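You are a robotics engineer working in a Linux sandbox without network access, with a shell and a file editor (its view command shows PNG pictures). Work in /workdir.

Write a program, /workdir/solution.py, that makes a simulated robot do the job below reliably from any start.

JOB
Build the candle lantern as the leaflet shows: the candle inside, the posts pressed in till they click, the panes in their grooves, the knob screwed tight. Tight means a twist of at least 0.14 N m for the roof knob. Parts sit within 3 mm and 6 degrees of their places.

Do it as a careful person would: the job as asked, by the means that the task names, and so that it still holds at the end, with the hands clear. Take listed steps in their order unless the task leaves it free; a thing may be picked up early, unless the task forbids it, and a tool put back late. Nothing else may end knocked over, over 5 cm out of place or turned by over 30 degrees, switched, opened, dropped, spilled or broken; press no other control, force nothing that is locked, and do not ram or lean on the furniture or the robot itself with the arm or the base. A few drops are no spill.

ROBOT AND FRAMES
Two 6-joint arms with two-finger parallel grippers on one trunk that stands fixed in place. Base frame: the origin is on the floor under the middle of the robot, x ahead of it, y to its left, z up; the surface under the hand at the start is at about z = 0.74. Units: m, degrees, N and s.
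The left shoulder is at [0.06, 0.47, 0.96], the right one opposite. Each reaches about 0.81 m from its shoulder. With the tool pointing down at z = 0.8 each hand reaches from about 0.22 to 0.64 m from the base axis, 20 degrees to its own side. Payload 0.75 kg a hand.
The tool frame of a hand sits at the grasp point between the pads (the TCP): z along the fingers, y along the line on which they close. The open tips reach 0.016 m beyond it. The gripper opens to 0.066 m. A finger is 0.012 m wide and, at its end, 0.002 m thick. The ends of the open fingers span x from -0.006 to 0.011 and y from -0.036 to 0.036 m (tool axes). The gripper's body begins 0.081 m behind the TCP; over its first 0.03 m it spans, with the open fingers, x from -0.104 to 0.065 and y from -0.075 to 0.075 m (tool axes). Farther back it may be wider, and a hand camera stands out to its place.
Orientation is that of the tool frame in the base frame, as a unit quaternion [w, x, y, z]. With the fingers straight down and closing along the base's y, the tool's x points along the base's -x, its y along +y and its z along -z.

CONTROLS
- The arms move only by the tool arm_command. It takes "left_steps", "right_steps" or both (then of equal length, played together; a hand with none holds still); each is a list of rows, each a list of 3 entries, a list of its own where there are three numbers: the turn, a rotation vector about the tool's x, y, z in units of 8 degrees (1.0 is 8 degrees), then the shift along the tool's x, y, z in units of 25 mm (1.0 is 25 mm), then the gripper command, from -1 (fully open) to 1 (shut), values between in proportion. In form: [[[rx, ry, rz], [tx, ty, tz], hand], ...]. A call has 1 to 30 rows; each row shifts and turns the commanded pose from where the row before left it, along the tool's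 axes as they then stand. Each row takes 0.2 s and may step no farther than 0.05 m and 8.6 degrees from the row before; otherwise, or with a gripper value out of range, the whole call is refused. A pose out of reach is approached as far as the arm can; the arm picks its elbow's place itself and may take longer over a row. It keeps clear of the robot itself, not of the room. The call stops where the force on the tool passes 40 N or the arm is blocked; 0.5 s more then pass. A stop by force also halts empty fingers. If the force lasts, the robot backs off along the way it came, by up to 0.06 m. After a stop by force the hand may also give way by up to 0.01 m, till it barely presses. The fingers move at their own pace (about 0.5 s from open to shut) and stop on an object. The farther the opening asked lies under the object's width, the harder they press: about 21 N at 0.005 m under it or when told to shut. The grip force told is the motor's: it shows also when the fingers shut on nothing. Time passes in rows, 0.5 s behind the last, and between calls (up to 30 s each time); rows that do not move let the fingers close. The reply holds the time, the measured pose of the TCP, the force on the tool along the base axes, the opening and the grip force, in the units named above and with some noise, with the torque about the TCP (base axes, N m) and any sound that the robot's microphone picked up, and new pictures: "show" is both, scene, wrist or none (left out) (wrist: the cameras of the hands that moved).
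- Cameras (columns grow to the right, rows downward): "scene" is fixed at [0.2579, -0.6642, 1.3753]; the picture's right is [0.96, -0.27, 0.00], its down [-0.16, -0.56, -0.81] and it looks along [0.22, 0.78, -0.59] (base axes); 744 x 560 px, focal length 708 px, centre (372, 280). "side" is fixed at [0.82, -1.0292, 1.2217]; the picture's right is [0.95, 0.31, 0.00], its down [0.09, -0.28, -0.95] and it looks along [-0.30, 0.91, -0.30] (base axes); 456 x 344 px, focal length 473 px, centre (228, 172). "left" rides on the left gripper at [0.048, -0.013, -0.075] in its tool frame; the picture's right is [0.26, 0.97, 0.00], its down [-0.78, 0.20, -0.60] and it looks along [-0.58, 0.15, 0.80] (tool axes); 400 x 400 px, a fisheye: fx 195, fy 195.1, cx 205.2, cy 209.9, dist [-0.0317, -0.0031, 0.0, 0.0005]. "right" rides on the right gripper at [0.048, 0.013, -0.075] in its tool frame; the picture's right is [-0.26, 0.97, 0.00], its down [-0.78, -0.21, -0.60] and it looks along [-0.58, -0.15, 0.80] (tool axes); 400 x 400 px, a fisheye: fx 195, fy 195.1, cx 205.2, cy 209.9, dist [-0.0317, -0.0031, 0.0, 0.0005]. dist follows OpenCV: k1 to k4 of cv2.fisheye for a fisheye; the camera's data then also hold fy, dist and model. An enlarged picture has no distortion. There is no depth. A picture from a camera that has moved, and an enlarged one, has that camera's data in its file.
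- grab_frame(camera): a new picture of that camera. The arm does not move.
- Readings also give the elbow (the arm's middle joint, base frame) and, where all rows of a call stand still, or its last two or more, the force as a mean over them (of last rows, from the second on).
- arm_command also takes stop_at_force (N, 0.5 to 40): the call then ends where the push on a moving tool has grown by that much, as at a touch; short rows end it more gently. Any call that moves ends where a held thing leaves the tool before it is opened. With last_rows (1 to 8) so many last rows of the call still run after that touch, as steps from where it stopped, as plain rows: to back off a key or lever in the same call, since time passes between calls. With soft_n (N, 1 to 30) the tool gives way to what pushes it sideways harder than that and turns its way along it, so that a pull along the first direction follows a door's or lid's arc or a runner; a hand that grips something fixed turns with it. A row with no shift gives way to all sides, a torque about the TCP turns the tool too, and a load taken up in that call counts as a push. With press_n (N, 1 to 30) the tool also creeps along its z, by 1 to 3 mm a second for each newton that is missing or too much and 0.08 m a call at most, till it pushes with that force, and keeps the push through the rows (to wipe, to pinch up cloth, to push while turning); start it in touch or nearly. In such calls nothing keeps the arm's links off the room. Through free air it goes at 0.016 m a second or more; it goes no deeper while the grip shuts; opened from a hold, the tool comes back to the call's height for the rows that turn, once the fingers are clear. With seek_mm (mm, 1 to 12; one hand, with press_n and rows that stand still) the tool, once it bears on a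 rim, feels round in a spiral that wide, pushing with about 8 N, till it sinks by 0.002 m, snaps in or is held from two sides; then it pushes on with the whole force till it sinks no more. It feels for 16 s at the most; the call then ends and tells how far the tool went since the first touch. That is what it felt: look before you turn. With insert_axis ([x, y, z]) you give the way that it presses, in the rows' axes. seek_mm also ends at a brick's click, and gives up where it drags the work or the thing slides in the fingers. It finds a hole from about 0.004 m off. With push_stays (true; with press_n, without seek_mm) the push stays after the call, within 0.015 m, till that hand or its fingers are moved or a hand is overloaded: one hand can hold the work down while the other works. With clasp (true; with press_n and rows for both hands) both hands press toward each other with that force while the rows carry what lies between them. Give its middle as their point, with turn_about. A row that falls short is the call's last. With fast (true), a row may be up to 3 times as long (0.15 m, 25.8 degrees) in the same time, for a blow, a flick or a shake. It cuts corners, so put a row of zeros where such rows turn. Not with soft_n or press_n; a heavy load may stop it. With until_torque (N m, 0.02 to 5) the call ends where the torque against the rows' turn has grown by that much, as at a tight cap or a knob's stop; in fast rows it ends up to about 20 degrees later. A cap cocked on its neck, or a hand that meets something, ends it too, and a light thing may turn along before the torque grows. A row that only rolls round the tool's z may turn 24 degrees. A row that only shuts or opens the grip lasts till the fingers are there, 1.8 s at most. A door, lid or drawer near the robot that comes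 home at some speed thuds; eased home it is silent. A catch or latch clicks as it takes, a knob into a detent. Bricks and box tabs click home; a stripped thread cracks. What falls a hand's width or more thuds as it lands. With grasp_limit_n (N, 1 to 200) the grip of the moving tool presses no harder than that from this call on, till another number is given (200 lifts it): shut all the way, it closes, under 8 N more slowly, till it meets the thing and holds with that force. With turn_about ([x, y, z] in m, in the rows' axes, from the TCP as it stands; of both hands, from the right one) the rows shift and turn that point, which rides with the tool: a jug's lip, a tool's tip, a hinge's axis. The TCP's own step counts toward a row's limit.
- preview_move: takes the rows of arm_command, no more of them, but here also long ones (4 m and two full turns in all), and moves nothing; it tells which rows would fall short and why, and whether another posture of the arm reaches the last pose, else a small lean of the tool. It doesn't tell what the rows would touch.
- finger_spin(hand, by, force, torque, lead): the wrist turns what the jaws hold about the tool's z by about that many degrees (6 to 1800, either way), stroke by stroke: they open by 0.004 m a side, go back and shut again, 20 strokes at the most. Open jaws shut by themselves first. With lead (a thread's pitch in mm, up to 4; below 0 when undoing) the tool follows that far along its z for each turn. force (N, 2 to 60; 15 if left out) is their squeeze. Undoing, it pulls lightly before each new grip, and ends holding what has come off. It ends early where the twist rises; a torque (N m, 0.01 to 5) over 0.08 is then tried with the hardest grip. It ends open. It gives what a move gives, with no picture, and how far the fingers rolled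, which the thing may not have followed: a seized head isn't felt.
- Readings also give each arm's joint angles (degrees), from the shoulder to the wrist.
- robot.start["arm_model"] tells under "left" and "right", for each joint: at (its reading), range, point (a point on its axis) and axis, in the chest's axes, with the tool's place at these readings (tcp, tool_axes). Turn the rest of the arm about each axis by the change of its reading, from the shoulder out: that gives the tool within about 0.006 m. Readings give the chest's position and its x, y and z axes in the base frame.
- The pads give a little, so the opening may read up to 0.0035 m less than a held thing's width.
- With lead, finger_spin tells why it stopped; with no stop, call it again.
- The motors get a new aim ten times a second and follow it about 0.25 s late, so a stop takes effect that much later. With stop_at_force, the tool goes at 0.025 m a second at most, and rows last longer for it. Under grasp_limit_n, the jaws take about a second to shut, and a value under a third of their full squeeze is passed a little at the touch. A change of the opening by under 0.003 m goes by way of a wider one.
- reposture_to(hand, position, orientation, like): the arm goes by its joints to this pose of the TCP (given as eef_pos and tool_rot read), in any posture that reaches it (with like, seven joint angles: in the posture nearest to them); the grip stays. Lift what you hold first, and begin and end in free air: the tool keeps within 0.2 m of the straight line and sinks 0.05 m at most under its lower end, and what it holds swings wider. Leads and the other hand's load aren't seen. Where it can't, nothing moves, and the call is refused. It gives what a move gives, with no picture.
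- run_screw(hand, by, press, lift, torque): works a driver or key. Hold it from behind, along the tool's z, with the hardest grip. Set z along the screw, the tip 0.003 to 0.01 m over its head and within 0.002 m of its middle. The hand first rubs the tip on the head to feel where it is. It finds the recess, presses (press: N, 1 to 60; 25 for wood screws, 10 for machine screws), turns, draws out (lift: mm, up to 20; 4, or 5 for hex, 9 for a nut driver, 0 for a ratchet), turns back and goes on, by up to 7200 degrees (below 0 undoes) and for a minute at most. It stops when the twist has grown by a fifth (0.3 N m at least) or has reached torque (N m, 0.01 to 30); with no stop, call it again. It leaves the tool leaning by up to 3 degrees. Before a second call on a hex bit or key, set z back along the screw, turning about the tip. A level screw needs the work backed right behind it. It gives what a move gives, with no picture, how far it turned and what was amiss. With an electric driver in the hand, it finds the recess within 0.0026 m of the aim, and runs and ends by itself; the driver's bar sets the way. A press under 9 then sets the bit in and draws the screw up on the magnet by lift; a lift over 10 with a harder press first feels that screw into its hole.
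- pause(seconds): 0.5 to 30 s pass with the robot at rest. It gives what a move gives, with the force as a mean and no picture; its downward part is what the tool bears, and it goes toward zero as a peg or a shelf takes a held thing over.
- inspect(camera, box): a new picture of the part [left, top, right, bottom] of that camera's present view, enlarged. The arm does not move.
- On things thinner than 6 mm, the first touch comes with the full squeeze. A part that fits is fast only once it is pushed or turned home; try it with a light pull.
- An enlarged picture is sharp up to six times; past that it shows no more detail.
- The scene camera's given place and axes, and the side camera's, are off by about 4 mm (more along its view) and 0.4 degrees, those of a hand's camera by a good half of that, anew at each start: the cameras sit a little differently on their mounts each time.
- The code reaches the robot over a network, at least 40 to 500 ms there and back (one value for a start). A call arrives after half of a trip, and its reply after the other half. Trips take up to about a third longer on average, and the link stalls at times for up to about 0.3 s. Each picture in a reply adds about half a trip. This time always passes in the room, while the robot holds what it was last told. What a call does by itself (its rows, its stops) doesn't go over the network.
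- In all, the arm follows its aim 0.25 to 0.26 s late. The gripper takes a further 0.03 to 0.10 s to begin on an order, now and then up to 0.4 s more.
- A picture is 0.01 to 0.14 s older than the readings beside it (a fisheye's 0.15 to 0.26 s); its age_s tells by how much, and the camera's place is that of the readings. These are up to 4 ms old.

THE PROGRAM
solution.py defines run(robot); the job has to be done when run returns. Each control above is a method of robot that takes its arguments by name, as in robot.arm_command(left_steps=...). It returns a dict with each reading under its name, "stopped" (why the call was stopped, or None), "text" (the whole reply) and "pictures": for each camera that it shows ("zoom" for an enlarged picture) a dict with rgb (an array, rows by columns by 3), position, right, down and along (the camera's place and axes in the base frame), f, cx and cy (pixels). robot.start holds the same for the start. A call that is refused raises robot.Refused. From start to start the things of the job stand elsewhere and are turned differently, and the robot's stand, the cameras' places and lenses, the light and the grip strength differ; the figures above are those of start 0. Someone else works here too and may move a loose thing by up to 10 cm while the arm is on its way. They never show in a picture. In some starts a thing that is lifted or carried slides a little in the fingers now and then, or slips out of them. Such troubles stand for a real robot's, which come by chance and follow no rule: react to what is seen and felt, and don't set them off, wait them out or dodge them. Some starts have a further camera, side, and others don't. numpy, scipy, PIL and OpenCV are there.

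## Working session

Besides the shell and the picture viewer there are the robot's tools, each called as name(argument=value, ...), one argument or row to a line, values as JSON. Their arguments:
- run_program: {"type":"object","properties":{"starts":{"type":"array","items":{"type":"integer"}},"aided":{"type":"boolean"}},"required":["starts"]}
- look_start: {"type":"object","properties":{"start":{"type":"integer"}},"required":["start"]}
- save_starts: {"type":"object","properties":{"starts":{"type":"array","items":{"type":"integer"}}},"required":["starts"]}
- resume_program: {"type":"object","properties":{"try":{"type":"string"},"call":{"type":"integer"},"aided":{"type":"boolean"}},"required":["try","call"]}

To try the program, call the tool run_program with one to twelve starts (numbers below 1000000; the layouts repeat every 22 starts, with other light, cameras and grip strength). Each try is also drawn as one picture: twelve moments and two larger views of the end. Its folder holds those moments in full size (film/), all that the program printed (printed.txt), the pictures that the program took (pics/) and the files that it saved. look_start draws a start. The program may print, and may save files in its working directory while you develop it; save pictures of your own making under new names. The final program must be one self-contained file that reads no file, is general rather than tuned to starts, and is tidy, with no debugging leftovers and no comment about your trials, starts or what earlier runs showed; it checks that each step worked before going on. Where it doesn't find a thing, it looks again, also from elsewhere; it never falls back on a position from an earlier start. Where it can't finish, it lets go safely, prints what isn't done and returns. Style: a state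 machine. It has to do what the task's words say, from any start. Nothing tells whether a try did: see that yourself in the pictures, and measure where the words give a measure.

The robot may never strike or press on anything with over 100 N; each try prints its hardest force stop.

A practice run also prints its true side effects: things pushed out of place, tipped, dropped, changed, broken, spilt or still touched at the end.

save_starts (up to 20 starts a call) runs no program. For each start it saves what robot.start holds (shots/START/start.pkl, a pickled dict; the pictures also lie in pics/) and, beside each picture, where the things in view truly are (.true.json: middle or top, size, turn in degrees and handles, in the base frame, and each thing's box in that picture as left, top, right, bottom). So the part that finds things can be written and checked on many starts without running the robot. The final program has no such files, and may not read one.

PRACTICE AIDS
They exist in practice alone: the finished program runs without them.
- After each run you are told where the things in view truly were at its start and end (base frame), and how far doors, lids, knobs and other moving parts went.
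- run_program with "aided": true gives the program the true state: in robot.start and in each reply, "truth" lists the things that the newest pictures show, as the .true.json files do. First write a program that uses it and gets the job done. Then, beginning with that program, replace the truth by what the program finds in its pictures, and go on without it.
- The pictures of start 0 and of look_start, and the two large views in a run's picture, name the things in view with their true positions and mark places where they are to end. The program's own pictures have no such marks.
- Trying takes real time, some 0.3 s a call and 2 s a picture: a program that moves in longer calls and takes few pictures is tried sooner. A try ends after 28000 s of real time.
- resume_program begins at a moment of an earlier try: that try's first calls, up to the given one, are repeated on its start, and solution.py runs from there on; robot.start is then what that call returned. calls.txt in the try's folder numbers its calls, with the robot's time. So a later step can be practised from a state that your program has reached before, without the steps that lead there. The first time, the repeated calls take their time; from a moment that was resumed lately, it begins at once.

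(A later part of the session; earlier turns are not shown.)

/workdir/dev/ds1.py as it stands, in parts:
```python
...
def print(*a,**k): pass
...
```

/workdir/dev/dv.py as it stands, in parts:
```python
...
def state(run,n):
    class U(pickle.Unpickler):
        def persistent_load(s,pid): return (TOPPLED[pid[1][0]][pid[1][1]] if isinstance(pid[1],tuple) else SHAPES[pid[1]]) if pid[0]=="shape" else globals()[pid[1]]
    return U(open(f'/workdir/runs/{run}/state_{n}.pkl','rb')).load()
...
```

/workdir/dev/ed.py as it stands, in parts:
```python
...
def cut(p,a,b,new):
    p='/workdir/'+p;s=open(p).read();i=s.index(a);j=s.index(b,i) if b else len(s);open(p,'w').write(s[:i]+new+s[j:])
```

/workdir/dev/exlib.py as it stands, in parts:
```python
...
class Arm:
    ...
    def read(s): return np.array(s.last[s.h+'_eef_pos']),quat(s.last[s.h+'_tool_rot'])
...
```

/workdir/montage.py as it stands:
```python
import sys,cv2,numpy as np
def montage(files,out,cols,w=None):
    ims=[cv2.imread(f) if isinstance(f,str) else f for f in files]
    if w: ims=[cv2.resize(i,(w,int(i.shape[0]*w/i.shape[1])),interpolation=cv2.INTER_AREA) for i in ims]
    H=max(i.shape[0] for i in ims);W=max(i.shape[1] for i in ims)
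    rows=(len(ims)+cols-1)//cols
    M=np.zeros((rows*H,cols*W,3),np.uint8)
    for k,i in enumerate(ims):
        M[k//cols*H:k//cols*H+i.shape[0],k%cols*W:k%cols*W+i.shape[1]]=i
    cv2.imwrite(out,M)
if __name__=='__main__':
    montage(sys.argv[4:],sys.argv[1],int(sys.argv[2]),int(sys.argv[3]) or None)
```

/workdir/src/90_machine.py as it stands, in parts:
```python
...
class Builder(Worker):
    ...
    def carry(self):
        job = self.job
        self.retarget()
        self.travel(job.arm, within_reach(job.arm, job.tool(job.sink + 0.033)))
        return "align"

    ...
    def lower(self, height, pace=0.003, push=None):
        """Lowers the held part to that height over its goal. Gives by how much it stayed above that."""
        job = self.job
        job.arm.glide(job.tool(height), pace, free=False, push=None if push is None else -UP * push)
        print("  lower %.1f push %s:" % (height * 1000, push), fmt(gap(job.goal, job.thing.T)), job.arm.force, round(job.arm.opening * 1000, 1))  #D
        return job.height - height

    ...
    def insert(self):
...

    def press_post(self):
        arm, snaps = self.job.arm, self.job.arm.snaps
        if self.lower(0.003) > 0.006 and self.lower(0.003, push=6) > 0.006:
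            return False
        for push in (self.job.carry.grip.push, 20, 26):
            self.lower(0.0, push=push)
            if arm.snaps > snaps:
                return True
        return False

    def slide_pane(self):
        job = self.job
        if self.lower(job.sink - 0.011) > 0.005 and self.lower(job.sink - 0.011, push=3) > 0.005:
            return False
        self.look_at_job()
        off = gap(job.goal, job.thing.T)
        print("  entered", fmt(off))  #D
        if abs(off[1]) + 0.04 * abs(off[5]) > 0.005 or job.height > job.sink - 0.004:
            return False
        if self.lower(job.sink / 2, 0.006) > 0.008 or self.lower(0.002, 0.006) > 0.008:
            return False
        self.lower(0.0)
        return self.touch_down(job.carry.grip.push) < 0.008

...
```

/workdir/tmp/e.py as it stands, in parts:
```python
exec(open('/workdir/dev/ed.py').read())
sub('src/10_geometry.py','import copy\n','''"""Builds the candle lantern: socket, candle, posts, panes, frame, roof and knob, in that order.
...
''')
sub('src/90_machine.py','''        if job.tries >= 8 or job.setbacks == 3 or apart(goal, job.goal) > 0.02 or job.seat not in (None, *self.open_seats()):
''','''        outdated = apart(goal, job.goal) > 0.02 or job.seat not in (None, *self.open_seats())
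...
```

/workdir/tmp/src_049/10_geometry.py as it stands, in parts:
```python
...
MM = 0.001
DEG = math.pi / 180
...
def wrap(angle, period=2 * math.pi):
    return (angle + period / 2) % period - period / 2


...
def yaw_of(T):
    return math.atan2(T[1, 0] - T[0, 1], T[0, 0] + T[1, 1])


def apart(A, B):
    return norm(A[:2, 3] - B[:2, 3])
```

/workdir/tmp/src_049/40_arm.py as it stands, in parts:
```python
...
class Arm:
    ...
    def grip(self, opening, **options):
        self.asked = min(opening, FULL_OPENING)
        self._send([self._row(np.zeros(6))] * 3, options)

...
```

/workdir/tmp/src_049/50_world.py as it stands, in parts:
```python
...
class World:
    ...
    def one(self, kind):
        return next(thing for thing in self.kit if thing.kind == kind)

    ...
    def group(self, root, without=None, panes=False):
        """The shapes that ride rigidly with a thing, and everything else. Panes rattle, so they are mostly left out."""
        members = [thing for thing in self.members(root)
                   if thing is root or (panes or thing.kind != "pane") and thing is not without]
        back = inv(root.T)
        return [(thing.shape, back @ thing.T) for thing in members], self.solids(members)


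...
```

View /workdir/tmp/a.png

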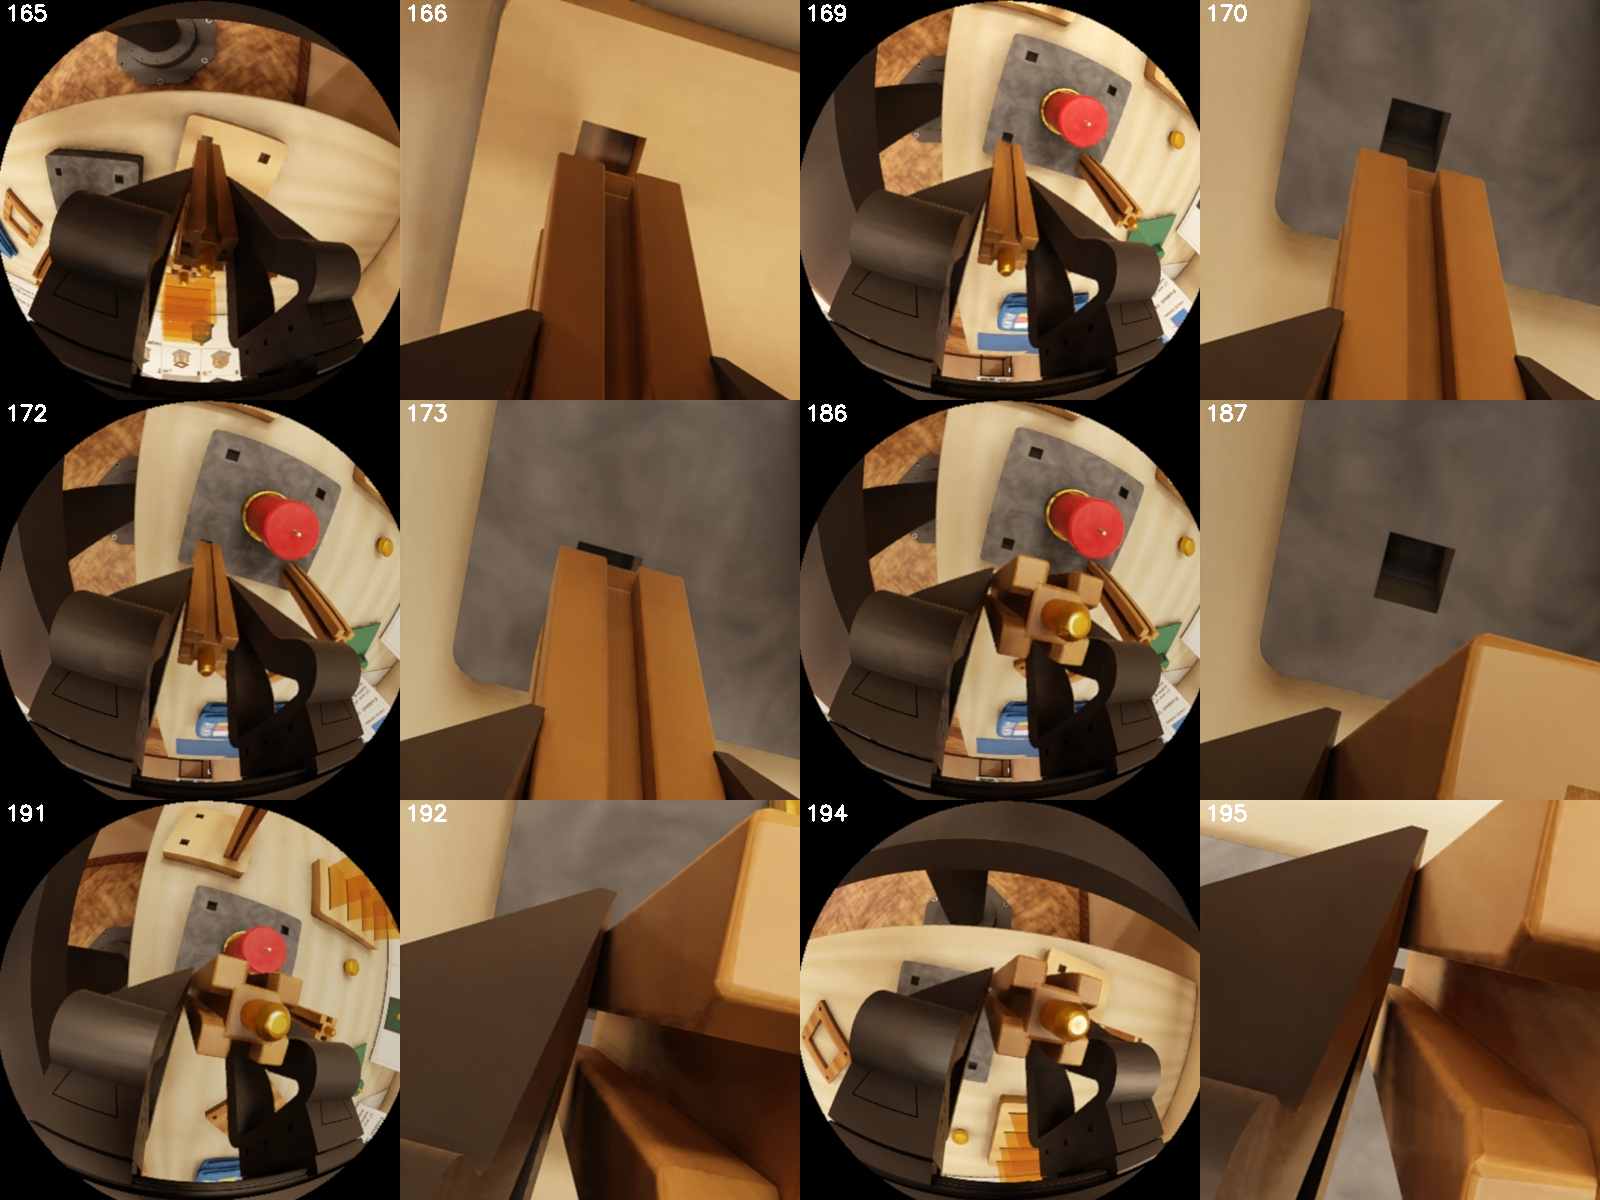

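```bash
cd /workdir && cat > dev/p2.py <<'EOF'
import glob,re,numpy as np
N=0;odd=[];first=[];snapz=[]
for f in sorted(glob.glob('runs/04[3689]_*/log.txt')+glob.glob('runs/05*/log.txt')):
    L=open(f).read().split('\n');kind=None
    for i,l in enumerate(L):
        m=re.match(r'  plan (\w+) (\w+)',l)
        if m: kind=m.group(1)
        if l.startswith('-- insert') and kind=='post':
            j=i+1;rows=[]
            while not L[j].startswith(('--','==')): rows.append(L[j]);j+=1
            if not rows or 'lower 3.0' not in rows[0]: continue
            N+=1;t=[]
            for r in rows:
                m=re.match(r'  lower (\S+) push (\S+): \[(.*?)\] \[(.*?)\] \[(.*?)\]',r)
                if m:
                    v=np.array(m.group(3).split(),float);F=np.array(m.group(5).split(),float);t.append(f'{m.group(2)}:({v[0]:.1f},{v[1]:.1f},{v[2]:.1f})F{F[2]:.0f}')
                    if m.group(2)=='None': first.append(v)
                elif 'snap' in r: t.append('SNAP')
                elif 'retry' in r: t.append('RETRY')
            if len(t)!=3 or t[1]!='SNAP': odd.append((f[5:-8],' '.join(t)))
            else: snapz.append((first[-1],v))
print(N,len(odd))
for o in odd: print(*o)
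A=np.array([a for a,b in snapz]);B=np.array([b for a,b in snapz])
print('plain: first',np.percentile(A[:,2],[0,5,50,95,100]),np.percentile(np.hypot(A[:,0],A[:,1]),[50,95,100]),'snap',np.percentile(B[:,2],[0,5,50,95,100]),np.percentile(np.hypot(B[:,0],B[:,1]),[50,95,100]))
EOF
python3 dev/p2.py
```

```text
232 55
043_start108 None:(4.4,1.8,12.6)F5 6:(5.9,2.0,12.4)F15 RETRY
043_start109 None:(-2.5,3.3,13.4)F1 6:(-6.0,3.1,10.7)F15 RETRY
043_start86 None:(5.9,1.7,12.5)F9 6:(6.2,1.3,12.3)F18 RETRY
043_start86 None:(3.4,1.7,13.3)F3 6:(4.0,1.8,13.2)F8 RETRY
043_start86 None:(3.3,2.7,13.1)F6 6:(4.9,2.8,13.2)F15 RETRY
043_start86 None:(3.4,1.7,12.6)F7 6:(3.8,1.1,12.3)F15 RETRY
043_start87 None:(-1.8,0.8,12.2)F-1 6:(-1.6,0.1,5.8)F3 SNAP 14:(-0.3,-0.1,-0.5)F10
043_start87 None:(-2.2,1.0,10.2)F2 6:(-0.8,-1.0,0.0)F4 SNAP 14:(0.1,-1.2,-1.4)F3
043_start90 None:(1.3,-1.4,11.0)F-1 SNAP 6:(-0.5,0.3,-0.1)F7 14:(-0.4,0.2,-0.0)F0
046_start110 None:(-2.0,2.3,11.0)F3 6:(-3.6,3.2,10.6)F14 RETRY
046_start111 None:(2.7,-3.0,11.8)F10 6:(3.1,-3.3,11.8)F19 RETRY
046_start115 None:(-0.8,-1.1,10.0)F2 6:(-1.1,-3.1,9.8)F17 RETRY
046_start116 None:(-2.2,-4.2,11.5)F6 6:(-2.5,-5.8,11.3)F17 RETRY
046_start118 None:(3.6,-4.3,12.3)F10 6:(3.8,-4.0,12.4)F20 RETRY
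046_start119 None:(2.5,-2.3,13.1)F2 6:(2.6,-3.6,11.8)F12 RETRY
046_start121 None:(2.7,-4.0,14.9)F6 6:(3.1,-6.3,14.7)F18 RETRY
046_start121 None:(1.7,-2.5,10.8)F5 6:(0.4,-0.9,1.1)F6 SNAP 14:(0.1,-0.3,0.0)F17
046_start122 None:(1.3,-1.8,10.9)F8 SNAP 6:(-0.1,-0.3,0.1)F3 14:(0.1,-0.2,0.0)F13
046_start131 None:(1.2,-2.2,10.2)F6 SNAP 6:(-0.1,0.2,0.2)F7 14:(0.0,0.1,0.2)F8
048_start220 None:(-1.1,-2.3,10.0)F4 SNAP 6:(0.3,-0.7,-0.5)F10 14:(0.3,-0.5,-0.4)F6
048_start224 None:(2.7,2.0,9.8)F4 SNAP 6:(-0.1,0.2,-0.0)F10 14:(0.1,0.2,-0.1)F16
048_start235 None:(-2.2,-4.1,11.7)F8 6:(-2.3,-4.8,11.6)F18 RETRY
048_start235 None:(-2.6,-5.5,14.1)F6 6:(-2.2,-5.8,13.9)F20 RETRY
048_start235 None:(-3.5,-3.2,13.2)F2 6:(-2.9,-5.0,12.9)F15 RETRY
048_start236 None:(0.5,-1.4,10.9)F-1 6:(-0.1,-1.3,4.7)F2 SNAP 14:(0.2,-0.3,0.9)F11
048_start236 None:(1.0,-4.7,12.2)F4 6:(1.9,-7.4,11.9)F17 RETRY
048_start236 None:(1.7,-5.8,12.1)F7 6:(0.9,-3.5,11.5)F17 RETRY
048_start236 None:(0.8,-2.4,10.6)F3 SNAP 6:(-0.3,-0.2,0.1)F3 14:(-0.2,0.1,-0.1)F14
048_start236 None:(1.3,-3.0,11.7)F6 6:(1.8,-4.8,11.6)F21 RETRY
048_start237 None:(2.0,0.5,10.6)F1 SNAP 6:(-0.2,-0.3,0.1)F4 14:(0.0,-0.0,0.2)F6
048_start238 None:(1.5,0.7,10.7)F-0 SNAP 6:(-0.0,-0.3,0.1)F4 14:(0.3,0.2,0.0)F8
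048_start240 None:(1.7,-2.5,11.6)F7 6:(-0.9,0.0,0.6)F4 SNAP 14:(0.2,-0.8,-1.8)F15
048_start241 None:(-0.7,-3.0,10.4)F2 SNAP 6:(0.3,-0.5,0.5)F6 14:(-0.1,-0.6,0.5)F4
049_start241 None:(1.4,-2.8,10.2)F5 SNAP 6:(-0.3,-0.1,-0.2)F6 14:(-0.0,-0.1,-0.4)F4
049_start241 None:(0.8,-5.6,9.9)F2 SNAP 6:(-0.1,-1.1,-0.6)F9 14:(-0.2,-0.4,-0.5)F11
049_start241 None:(-1.7,-3.6,11.7)F6 SNAP 6:(0.4,-0.2,0.4)F7 14:(0.6,-0.2,0.1)F19
049_start241 None:(1.8,-3.9,10.6)F5 SNAP 6:(-0.1,0.0,-0.1)F8 14:(-0.1,0.1,-0.1)F11
049_start243 None:(2.3,-4.0,10.9)F4 6:(1.8,-2.4,10.7)F15 RETRY
049_start245 None:(1.9,-3.7,10.9)F5 SNAP 6:(0.1,-0.8,-0.0)F7 14:(0.1,-0.6,-0.0)F10
049_start245 None:(-1.5,-2.3,9.6)F5 SNAP 6:(0.3,-0.4,-0.8)F6 14:(0.5,-0.3,-0.9)F13
049_start249 None:(-1.6,-2.3,10.5)F4 SNAP 6:(-0.3,-0.5,-0.1)F9 14:(0.1,-0.2,-0.3)F3
049_start252 None:(2.9,1.0,10.9)F3 SNAP 6:(0.8,0.2,0.6)F10 14:(0.6,0.3,0.5)F8
049_start253 None:(1.8,-4.0,11.9)F6 6:(2.0,-4.3,11.7)F18 RETRY
049_start254 None:(1.3,-4.3,10.8)F4 SNAP 6:(-0.5,-0.0,-0.3)F6 14:(-0.4,0.2,-0.3)F12
049_start254 None:(1.1,-5.6,11.6)F7 6:(1.2,-6.1,11.4)F21 RETRY
050_start256 None:(-1.2,-2.3,10.5)F4 6:(-1.7,-3.1,10.4)F12 RETRY
050_start256 None:(-0.8,-2.4,9.5)F7 6:(0.6,-1.6,-0.3)F4 SNAP 14:(0.1,-0.5,-1.3)F12
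050_start256 None:(-0.6,-2.3,9.2)F8 SNAP 6:(0.4,-0.3,-1.0)F6 14:(0.5,-0.3,-1.0)F4
050_start257 None:(1.5,-0.6,10.7)F3 6:(0.6,0.7,0.5)F5 SNAP 14:(0.2,0.6,-0.0)F13
050_start260 None:(3.4,1.8,12.0)F6 6:(3.6,2.1,11.8)F16 RETRY
050_start261 None:(1.9,-5.5,12.2)F7 6:(1.6,-5.1,11.9)F15 RETRY
050_start261 None:(1.0,-3.2,11.7)F4 SNAP 6:(-0.4,1.1,0.9)F4 14:(-0.4,0.6,0.8)F16
050_start262 None:(4.8,1.3,10.9)F4 SNAP 6:(0.1,0.0,0.2)F6 14:(-0.1,0.2,0.1)F11
050_start264 None:(2.1,-4.8,12.2)F8 6:(2.3,-2.8,9.0)F15 14:(2.0,2.8,-2.0)F18 20:(-1.9,0.4,-1.7)F10 26:(0.8,18.9,-19.4)F15 RETRY
050_start265 None:(1.6,-2.4,10.2)F7 SNAP 6:(-0.5,0.1,-0.5)F3 14:(-0.0,0.2,-0.6)F6
plain: first [-0.41   1.576  3.52   6.148  8.42 ] [0.486621   1.93675694 3.25112288] snap [-4.62  -1.75  -0.22   0.552  3.95 ] [0.45354162 1.03235854 1.66388101]
```

```bash
cd /workdir && python3 - <<'EOF'
import cv2,glob,sys
sys.path.insert(0,'/workdir')
from montage import montage
ims=[]
for r in ('050_start256','050_start263'):
    ps=sorted(glob.glob(f'runs/{r}/pics/*.png'))[-7:]
    for p in ps[:4]:
        im=cv2.imread(p);ims.append(cv2.resize(im,(400,400)) if 'zoom' not in p else cv2.resize(im,(530,400))[:,65:465].copy())
montage(ims,'tmp/a.png',4)
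EOF
grep -h "seated\|snap" runs/050_start256/log.txt runs/050_start263/log.txt | cut -c1-100
```

```text
  seated 0.96 117 [-0.02  0.37  0.85] [ 0.5  -0.29  0.  ] match 0.81
  seated 0.83 133 [-0.72 -0.46  0.96] [ 0.88 -0.06 -0.03] match 0.7
   #238 arm_command: heard: snap
  seated 0.99 197 [ 0.37 -1.95 -1.19] [-1.07 -0.26  0.51] match 0.68
   #263 arm_command: heard: snap
  seated 0.96 164 [ 0.   -0.09 -0.57] [-0.34  0.   -0.65] match 0.59
   #289 arm_command: heard: snap
  seated 1.0 156 [ 0.82 -1.75 -1.11] [-1.05 -0.41 -0.13] match 0.61
   #313 arm_command: heard: snap
  seated 0.99 161 [ 0.13 -0.2  -0.69] [-0.18  0.06 -0.21] match 0.6
  seated 0.95 136 [ 0.38 -0.89 -1.  ] [-0.42 -0.32 -0.2 ] match 0.52
  seated 1.0 123 [ 0.   -1.17  0.19] [-0.62  0.43 -0.37] match 0.69
  seated 1.0 123 [ 0.37 -0.66 -0.23] [-0.27  0.72  0.02] match 0.62
  seated 0.99 133 [ 0.39 -0.52 -0.56] [-0.38  0.63 -0.12] match 0.62
  seated 0.98 211 [0.91 0.09 0.56] [-0.1  -0.45  0.02] match 0.73
  seated 0.91 310 [-0.19  0.06 -0.62] [-0.07  0.07  0.33] match 0.64
  seated 0.97 122 [-0.01 -0.19  0.91] [-0.69 -0.13  0.  ] match 0.75
  seated 0.88 134 [ 0.61 -0.48  1.02] [-0.22 -0.29  0.  ] match 0.68
   #231 arm_command: heard: snap
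  seated 1.0 197 [-0.03 -1.83 -1.44] [-0.56  0.11 -0.54] match 0.66
   #258 arm_command: heard: snap
  seated 0.97 181 [-0.33 -0.61 -0.12] [-0.43  0.45 -0.34] match 0.62
   #283 arm_command: heard: snap
  seated 1.0 178 [ 0.24  0.03 -0.32] [-0.08  0.17 -0.02] match 0.59
   #310 arm_command: heard: snap
  seated 0.98 162 [-0.02 -0.39 -0.5 ] [-0.21  0.34  0.04] match 0.58
  seated 0.93 104 [ 0.21 -1.25 -0.32] [-0.31 -1.2  -0.18] match 0.55
  seated 0.98 162 [-0.25 -1.69  0.03] [-1.03  0.26 -0.08] match 0.66
  seated 0.86 143 [-0.2  -2.39  0.35] [-1.63 -0.67 -0.14] match 0.57
  seated 0.96 136 [ 0.86 -0.66 -1.83] [-0.44 -0.83  0.07] match 0.5
  seated 0.97 193 [0.15 0.28 0.91] [ 0.07 -0.06 -0.19] match 0.75
  seated 0.9 297 [-0.47 -1.72 -0.2 ] [-0.07  0.01  0.02] match 0.68
```

View /workdir/tmp/a.png

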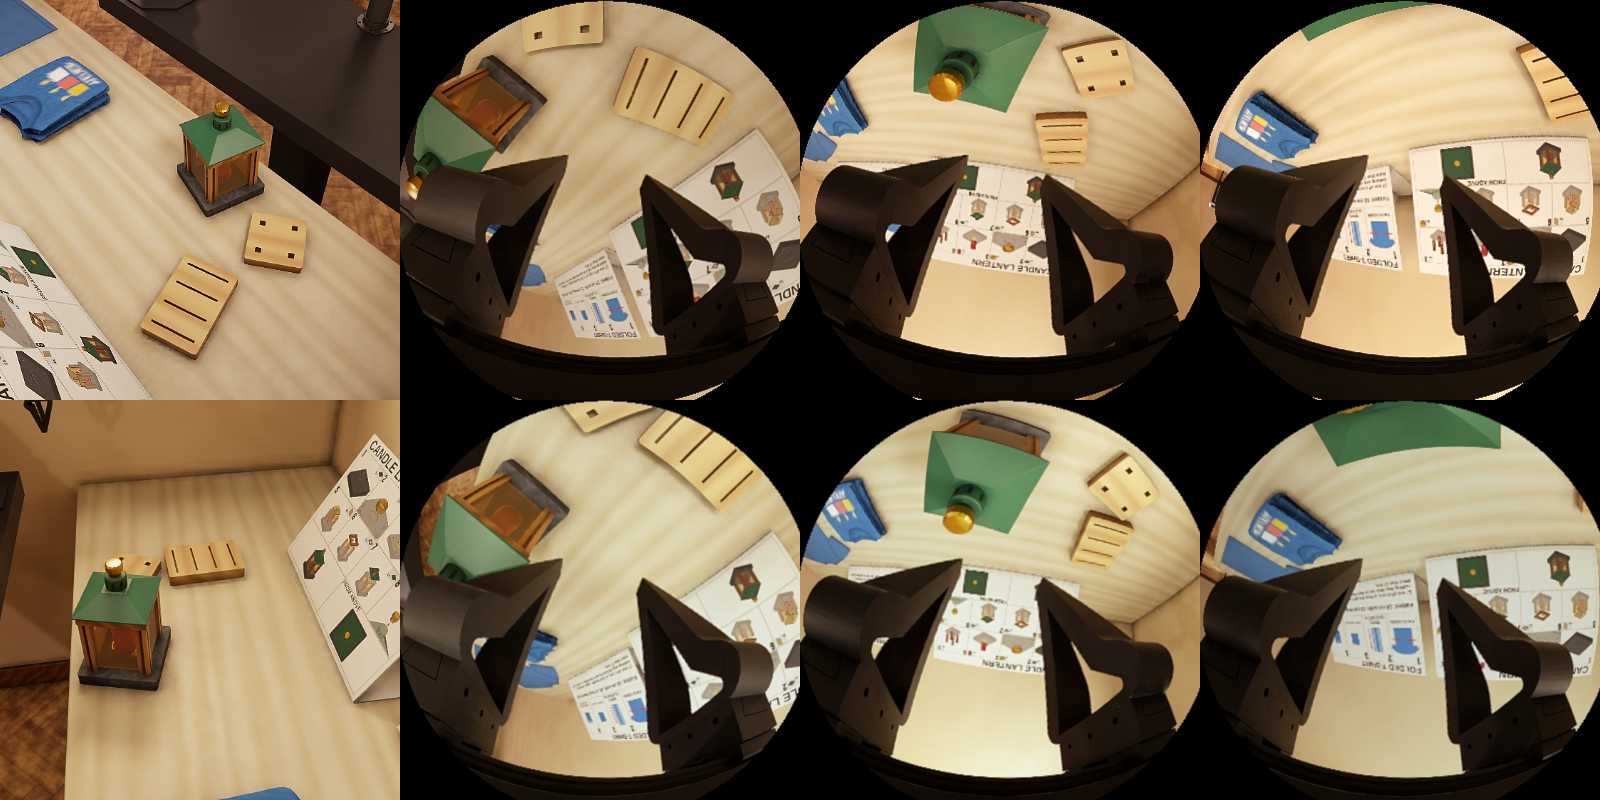

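```bash
cd /workdir && python3 - <<'EOF'
exec(open('/workdir/dev/ed.py').read())
cut('src/90_machine.py','''    def press_post(self):''','''    def slide_pane''','''    def press_post(self):
        """Presses till the click, but hard only while the tenon is in its hole; else the post swings in the fingers."""
        job, snaps = self.job, self.job.arm.snaps
        if self.lower(0.003) > 0.004 and self.lower(0.003, push=6) > 0.004:
            return False
        for push in (job.carry.grip.push, 20, 26):
            self.lower(0.0, push=push)
            if job.arm.snaps > snaps or apart(job.thing.T, job.goal) > 2.5 * MM:
                break
        return job.arm.snaps > snaps

''')
EOF
cat > dev/p3.py <<'EOF'
exec(open('/workdir/dev/h2.py').read().split("if __name__")[0])
for r in sorted(glob.glob('runs/04[689]_*')+glob.glob('runs/05*')):
    R=os.path.basename(r);ns=sorted(int(re.findall(r'\d+',f)[-1]) for f in glob.glob(r+'/state_*'))
    if not ns: continue
    out=[]
    for kind in('post rack','pane rack'):
        w0=state(R,ns[0]);h=w0.world.one(kind).T;ds=[apart(state(R,n).world.one(kind).T,h) for n in ns[1:]] if apart(state(R,ns[-1]).world.one(kind).T,h)>.025 else None
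        if ds: out.append(f"{kind} first {next(d for d in ds if d>.015)*1e3:.0f} end {ds[-1]*1e3:.0f} turn {wrap(yaw_of(state(R,ns[-1]).world.one(kind).T)-yaw_of(h))/DEG:.0f}")
    if out: print(R,*out)
EOF
python3 dev/p3.py; grep -v "review\|haul" runs/050_start262/log.txt | grep -B14 -A12 "does not get to the pane" | cut -c1-170
```

```text
046_start116 post rack first 32 end 31 turn -7 pane rack first 31 end 31 turn 19
046_start117 pane rack first 33 end 39 turn 19
046_start119 post rack first 30 end 31 turn 7
046_start120 post rack first 33 end 34 turn -6 pane rack first 33 end 31 turn 16
048_start233 post rack first 46 end 46 turn 3
048_start235 post rack first 32 end 34 turn -7 pane rack first 36 end 35 turn 22
048_start236 post rack first 33 end 31 turn 6
048_start239 post rack first 33 end 36 turn -6
049_start248 post rack first 29 end 31 turn -6 pane rack first 33 end 34 turn 16
049_start249 pane rack first 32 end 32 turn 19
049_start251 post rack first 31 end 33 turn 7
049_start252 post rack first 30 end 31 turn -7
050_start257 post rack first 34 end 42 turn -5 pane rack first 34 end 36 turn 19
050_start258 post rack first 30 end 33 turn 7
050_start261 post rack first 31 end 35 turn -3
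050_start263 pane rack first 24 end 26 turn 10
050_start264 post rack first 32 end 32 turn 8
  lower 2.0 push None: [1.06 0.14 1.06] [-0.07  0.01 -0.12] [ 3.1 -5.4 -0.1] 2.1
  lower 0.0 push None: [0.76 0.14 0.66] [0.01 0.09 0.2 ] [-0.5  0.8 -1.3] 2.1
  lower 0.0 push 5: [ 0.37 -0.21  0.56] [-0.07  0.18 -0.03] [-3.4  7.2  7.8] 2.1
-- release #400 t=825.3
  track base 0.92 0.6 669 [0.33 0.42 0.27] [-0.06  0.01 -0.3 ]
  seated 0.98 108 [ 0.13  0.19 -0.28] [-0.19  0.4   0.2 ] match 0.57
== state 404 decide t=830.5 cpu=104
-- fetch #404 t=830.5
  plan pane seat 0.38 left [606.4 206.4 820.0] yaw -82.0 lean [ 1.4 -9.9] -> [341.5 56.4 838.0] yaw -4.6 lean [ 9.9 -0.8]
  track pane rack 0.96 0.67 261 [-0.34 -1.18  0.01] [ 0.    0.   -0.08]
  other base 0.61 233
  other post rack 0.66 47
    settle 2 [ 1.6 -0.9  9.1] [-24. -16.  24.  -7.  78.  64.] [-0.28  1.03  0.35  0.2   0.31 -0.17] [19.3 -8.1 -2. ]
    settle 3 [-2.4  2.4 -5.5] [-24. -16.  21.  -6.  80.  64.] [-0.34  0.9   0.03  0.19  0.3  -0.23] [10.3 -4.3  0.8]
fetch: the hand does not get to the pane
== state 410 recover t=843.0 cpu=105
  seek pane 0.69 994 [-0.19 -0.62 -0.06] [-1.71  0.16  0.27]
  seek pane 0.13 317 [ 0.04  5.68 -0.86] [ 3.42 -1.42  4.21]
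  find pane [(0.69, 'pane rack')]
== state 429 decide t=884.7 cpu=106
-- fetch #429 t=884.7
  plan pane seat 0.35 left [609.3 197.7 827.9] yaw -82.0 lean [  2.7 -19.4] -> [350.1 55.8 845.9] yaw -4.4 lean [19.5 -1.5]
  track pane rack 1.0 0.7 222 [0.32 0.07 0.06] [-0.    0.   -0.06]
    settle 2 [-0.3  0.5 -0.5] [-21. -21.  32. -16.  71.  69.] [-0.6   0.33  0.31  0.38  0.22 -0.41] [-16.5   5.4   0.6]
  pinch pane miss [-0.3  0.5 -0.5] opening 1.9
  hold 0.97 0.54 216 [ 0.58  0.65 -0.43] [-0.14  0.21 -0.09] 1.9
-- carry #440 t=908.8
```

```bash
cd /workdir && grep -B40 "base is not where" runs/050_start260/log.txt | grep -v review | cut -c1-150 | tail -32; for r in 262 263; do grep -B22 "did not follow" runs/050_start$r/log.txt | cut -c1-150; done; grep -h "slid?\|easiest" runs/050_start2[45]*/log.txt runs/050_start26[01235]/log.txt | wc -l
```

```text
  search frame 0.79/0.44 [416.1 -143.9 740.0] yaw 10.8 lean [-0.  0.]
  find frame [(0.79, None)]
  search roof 0.70/0.55 [574.6 -147.3 740.0] yaw 1.9 lean [-0.  0.]
  find roof [(0.7, None)]
  search post rack 0.68/0.40 [349.6 242.6 739.8] yaw -1.6 lean [0.  0.1]
  find post rack [(0.68, None)]
  search pane rack 0.58/0.42 [549.0 241.3 739.7] yaw 60.4 lean [-0.1  0.2]
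  find pane rack [(0.58, None)]
  search candle 0.77/0.47 [292.4 -155.1 740.0] yaw -0.1 lean [0. 0.]
  find candle [(0.77, None)]
  search socket 0.73/0.38 [301.0 55.0 740.0] yaw 0.2 lean [-0. -0.]
  find socket [(0.73, None)]
  search knob 0.67/0.44 [279.9 -11.3 740.0] yaw -0.0 lean [ 0. -0.]
  find knob [(0.67, None)]
  search candle 0.80/0.32 [303.9 -156.8 740.2] yaw 5.0 lean [0. 0.]
  seek candle 0.71 1148 [ 0.37 -0.02  0.58] [-0.15 -1.26 -4.26]
  find candle [(0.8, None), (0.71, None)]
  search socket 0.78/0.39 [310.6 53.4 739.8] yaw 15.2 lean [-0. -0.]
  seek socket 0.6 1884 [-0.16  0.12 -0.73] [0.51 1.41 6.57]
  find socket [(0.78, None), (0.6, None)]
  search knob 0.65/0.36 [289.8 -13.1 739.9] yaw 0.0 lean [-0.  0.]
  seek knob 0.59 1477 [-1.27  0.02 -0.99] [ 1.76  4.62 -0.19]
  find knob [(0.65, None), (0.6, None)]
  supports {'base': 0.99, 'frame': 0.98, 'roof': 0.9, 'post rack': 0.93, 'pane rack': 0.94, 'candle': 0.95, 'socket': 0.93, 'knob': 0.87}
left [ 0.1  0.1  0.1  0.2 -0.3 -3.9 -0.   0.1  1.   0.1 -0.2  0.   1.2  1.2  4.8  0.2 -0.  -0.1]
right [ 0.4 -0.1 -0.1 -1.1 -1.3 -2.8 -1.6  0.3 -0.6 -0.1  0.   0.   0.8  1.9  0.2  0.1  0.  -0. ]
  edge 0.251 0.85 0.26
== state 48 decide t=159.6 cpu=69
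-- drag #48 t=159.6
  drag base [-78.017   65.4889   0.    ] merit 0.69 left [-44.9 0.5 37.9] yaw -90.0 lean [ -0.  -19.6]
  track base 0.24 0.13 214 [29.82  0.15 -0.07] [  0.     0.02 -10.98]
drag: the base is not where it was
    haul 16 [-12.5  10.5  -0.5] [-3.9  3.   0. ] 6.0 [15.6 11.4 -0.1] 42.3
    haul 15 [-14.9  11.7  -0.1] [-7.4  6.   0. ] 6.0 [14.7  7.8 -0.6] 42.3
    haul 14 [-15.6  11.8  -0.5] [-11.6   9.2   0. ] 6.0 [13.1  4.1 -0.9] 42.3
    haul 13 [-7.   4.7 -0.3] [-16.   12.5   0. ] 6.0 [13.1  4.1  1.1] 42.3
    haul 12 [-7.5  4.3 -0.7] [-17.4  13.4   0. ] 6.0 [14.   6.1 -1.5] 42.3
    haul 11 [-9.1  3.4 -0.8] [-17.6  13.2   0. ] 6.4 [14.8  5.8  0.2] 42.3
    haul 10 [-9.   3.3 -0.9] [-18.   12.7   0. ] 7.0 [13.9  6.4 -0.5] 42.3
    haul 9 [-8.4  3.9 -0.9] [-18.3  12.1   0. ] 7.7 [13.8  7.2  3.1] 42.3
    haul 8 [-9.8  3.6 -1. ] [-18.5  11.9   0. ] 8.4 [14.   6.8 -0.8] 42.3
    haul 7 [-11.6   4.   -1.1] [-18.8  11.4   0. ] 9.4 [14.3  7.2  1.2] 42.3
    haul 6 [-11.7   4.9  -0.8] [-19.1  10.9   0. ] 10.6 [14.6  7.5  2.5] 42.3
    haul 5 [-12.5   5.8  -1.1] [-19.3  10.5   0. ] 11.2 [14.9  6.7  4.3] 42.3
    haul 4 [-15.2   5.5  -0.9] [-19.4  10.3   0. ] 12.0 [14.7  6.7  3.6] 42.3
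    haul 3 [-14.2   6.   -0.9] [-19.7   9.9   0. ] 12.0 [14.1  6.   3.6] 42.3
    haul 2 [-15.3   5.6  -1. ] [-19.8   9.7   0. ] 12.0 [12.7  4.5  3.6] 42.3
    haul 1 [-15.    5.8  -1. ] [-19.9   9.3   0. ] 12.0 [14.1  7.   3.3] 42.3
    haul 1 [-14.7   5.8  -0.8] [-20.    9.1   0. ] 12.0 [11.4 -0.5 14.1] 42.3
    haul 1 [-14.7   5.8  -0.8] [-20.1   8.9   0. ] 12.0 [11.7  0.8 14.5] 42.3
    haul 1 [-14.7   5.8  -0.8] [-20.2   8.8   0. ] 12.0 [10.  -3.3 14.7] 42.3
    haul 1 [-14.7   5.7  -0.8] [-20.2   8.6   0. ] 12.0 [10.7 -4.1 15.1] 42.3
  track base 0.64 0.54 200 [ 0.23 -1.83  0.83] [ 0.01 -0.1  -1.02]
  dragged, off [12.4313 -6.5463 -4.1368]
drag: the base did not follow
    haul 16 [-6.1  7.5 -0.2] [-14.4  16.6   0. ] 0.0 [12.9 -1.3  2.6] 42.2
    haul 15 [-8.3  8.8 -0.3] [-14.4  16.6   0. ] 0.0 [12.4 -3.2  3. ] 42.2
    haul 14 [-8.7  9.5 -0.1] [-14.5  16.6   0. ] 0.0 [12.8  1.  -0.7] 42.2
    haul 13 [-10.2   9.7  -0.3] [-14.5  16.5   0. ] 0.0 [ 9.7 -4.4  6.4] 42.2
    haul 12 [-10.6  10.1  -0.3] [-14.8  16.3   0. ] 0.0 [ 9.7 -4.4  8.6] 42.2
    haul 11 [-14.8  13.4   0. ] [-15.   16.1   0. ] 0.0 [  3.5 -12.6   6.8] 42.2
    haul 10 [-17.3  15.1  -0.1] [-15.2  15.9   0. ] 0.0 [  3.3 -15.4  14.7] 42.2
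    haul 9 [-9.1  7.6 -0.4] [-15.5  15.6   0. ] 0.0 [ 4.3 -5.7  3.5] 42.2
    haul 8 [-1.6  5.8 -0.2] [-15.7  15.4   0. ] 0.0 [ -2.9 -15.3   8.2] 42.2
    haul 7 [-7.5  9.  -0.2] [-15.2  15.9   0. ] 0.0 [ -1.2 -18.1  12.6] 42.2
    haul 6 [-9.9  8.7 -0.3] [-15.   16.1   0. ] 0.0 [  0.  -16.3   7.6] 42.2
    haul 5 [-11.7   9.7  -0.4] [-15.3  15.8   0. ] 0.0 [ -1.3 -18.2  11.8] 42.1
    haul 4 [-11.7   9.2  -0.5] [-15.5  15.6   0. ] 0.0 [  1.9 -11.7   5.1] 42.1
    haul 3 [-12.2   9.1  -0.5] [-15.8  15.3   0. ] 0.0 [  1.7 -14.5   7.3] 42.1
    haul 2 [-12.8   9.2  -0.6] [-16.2  14.9   0. ] 0.0 [  0.2 -17.8   7.6] 42.1
    haul 1 [-14.   10.7  -0.7] [-16.5  14.6   0. ] 0.2 [  1.6 -15.6   7.2] 42.2
    haul 1 [-13.9  10.6  -0.7] [-16.7  14.4   0. ] 0.7 [  1.5 -16.2  11.3] 42.2
    haul 1 [-13.9  10.4  -0.6] [-16.8  14.2   0. ] 1.0 [  1.2 -17.9  12.3] 42.2
    haul 1 [-13.6  10.2  -0.6] [-17.  14.   0.] 1.2 [ -0.6 -18.5  10.3] 42.2
    haul 1 [-13.6  10.2  -0.5] [-17.1  13.8   0. ] 1.4 [ -1.7 -20.5  10.5] 42.2
  track base 0.69 0.73 203 [-4.23  0.46  0.11] [-0.07  0.06 -0.45]
  dragged, off [  8.7059 -11.6268  -2.6273]
drag: the base did not follow
54
```

```bash
cd /workdir && ls && grep -n "RACK_SHIFT" src/*.py && wc -l src/*.py && cat build.py
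```

```text
build.py
dev
montage.py
pics
runs
shots
solution.py
src
start0
tmp
src/60_plan.py:165:RACK_SHIFT, RACK_TURN = 0.037, 21 * DEG
src/60_plan.py:261:    ends, home = rack_ends(world, rack, [(x, y) for x in steps for y in steps if math.hypot(x, y) < RACK_SHIFT],
src/60_plan.py:266:    strays = np.square(np.c_[ends[:, :2] - home[:2], wrap(ends[:, 2] - home[2])] / (RACK_SHIFT, RACK_SHIFT, RACK_TURN))
src/60_plan.py:274:    if apart(rack.T, rack.home) > RACK_SHIFT / 2:
src/60_plan.py:276:    shifts = [RACK_SHIFT * np.array([math.cos(a), math.sin(a)]) for a in np.arange(12) * math.pi / 6]
   115 src/10_geometry.py
   307 src/20_shapes.py
   218 src/30_vision.py
   295 src/40_arm.py
   190 src/50_world.py
   171 src/55_find.py
   397 src/60_plan.py
   262 src/70_work.py
   562 src/90_machine.py
  2517 total
"""build.py [experiment.py [run_dir call]] : writes solution.py"""
import glob,sys,base64
s=''.join(open(f).read() for f in sorted(glob.glob('/workdir/src/*.py')))
if len(sys.argv)>1:
    s+=open('/workdir/dev/harness.py').read()
    if len(sys.argv)>2:
        s+="import base64\nSTATE=base64.b64decode(%r)\nCALL=%s\n"%(base64.b64encode(open(f'/workdir/runs/{sys.argv[2]}/state_{sys.argv[3]}.pkl','rb').read()),sys.argv[3])
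    else: s+="STATE=None\nCALL=0\n"
    s+=open(sys.argv[1]).read()
if len(sys.argv)==1: s=''.join(l for l in s.splitlines(True) if not l.rstrip().endswith('#D'))
compile(s,'solution.py','exec')
open('/workdir/solution.py','w').write(s)
```

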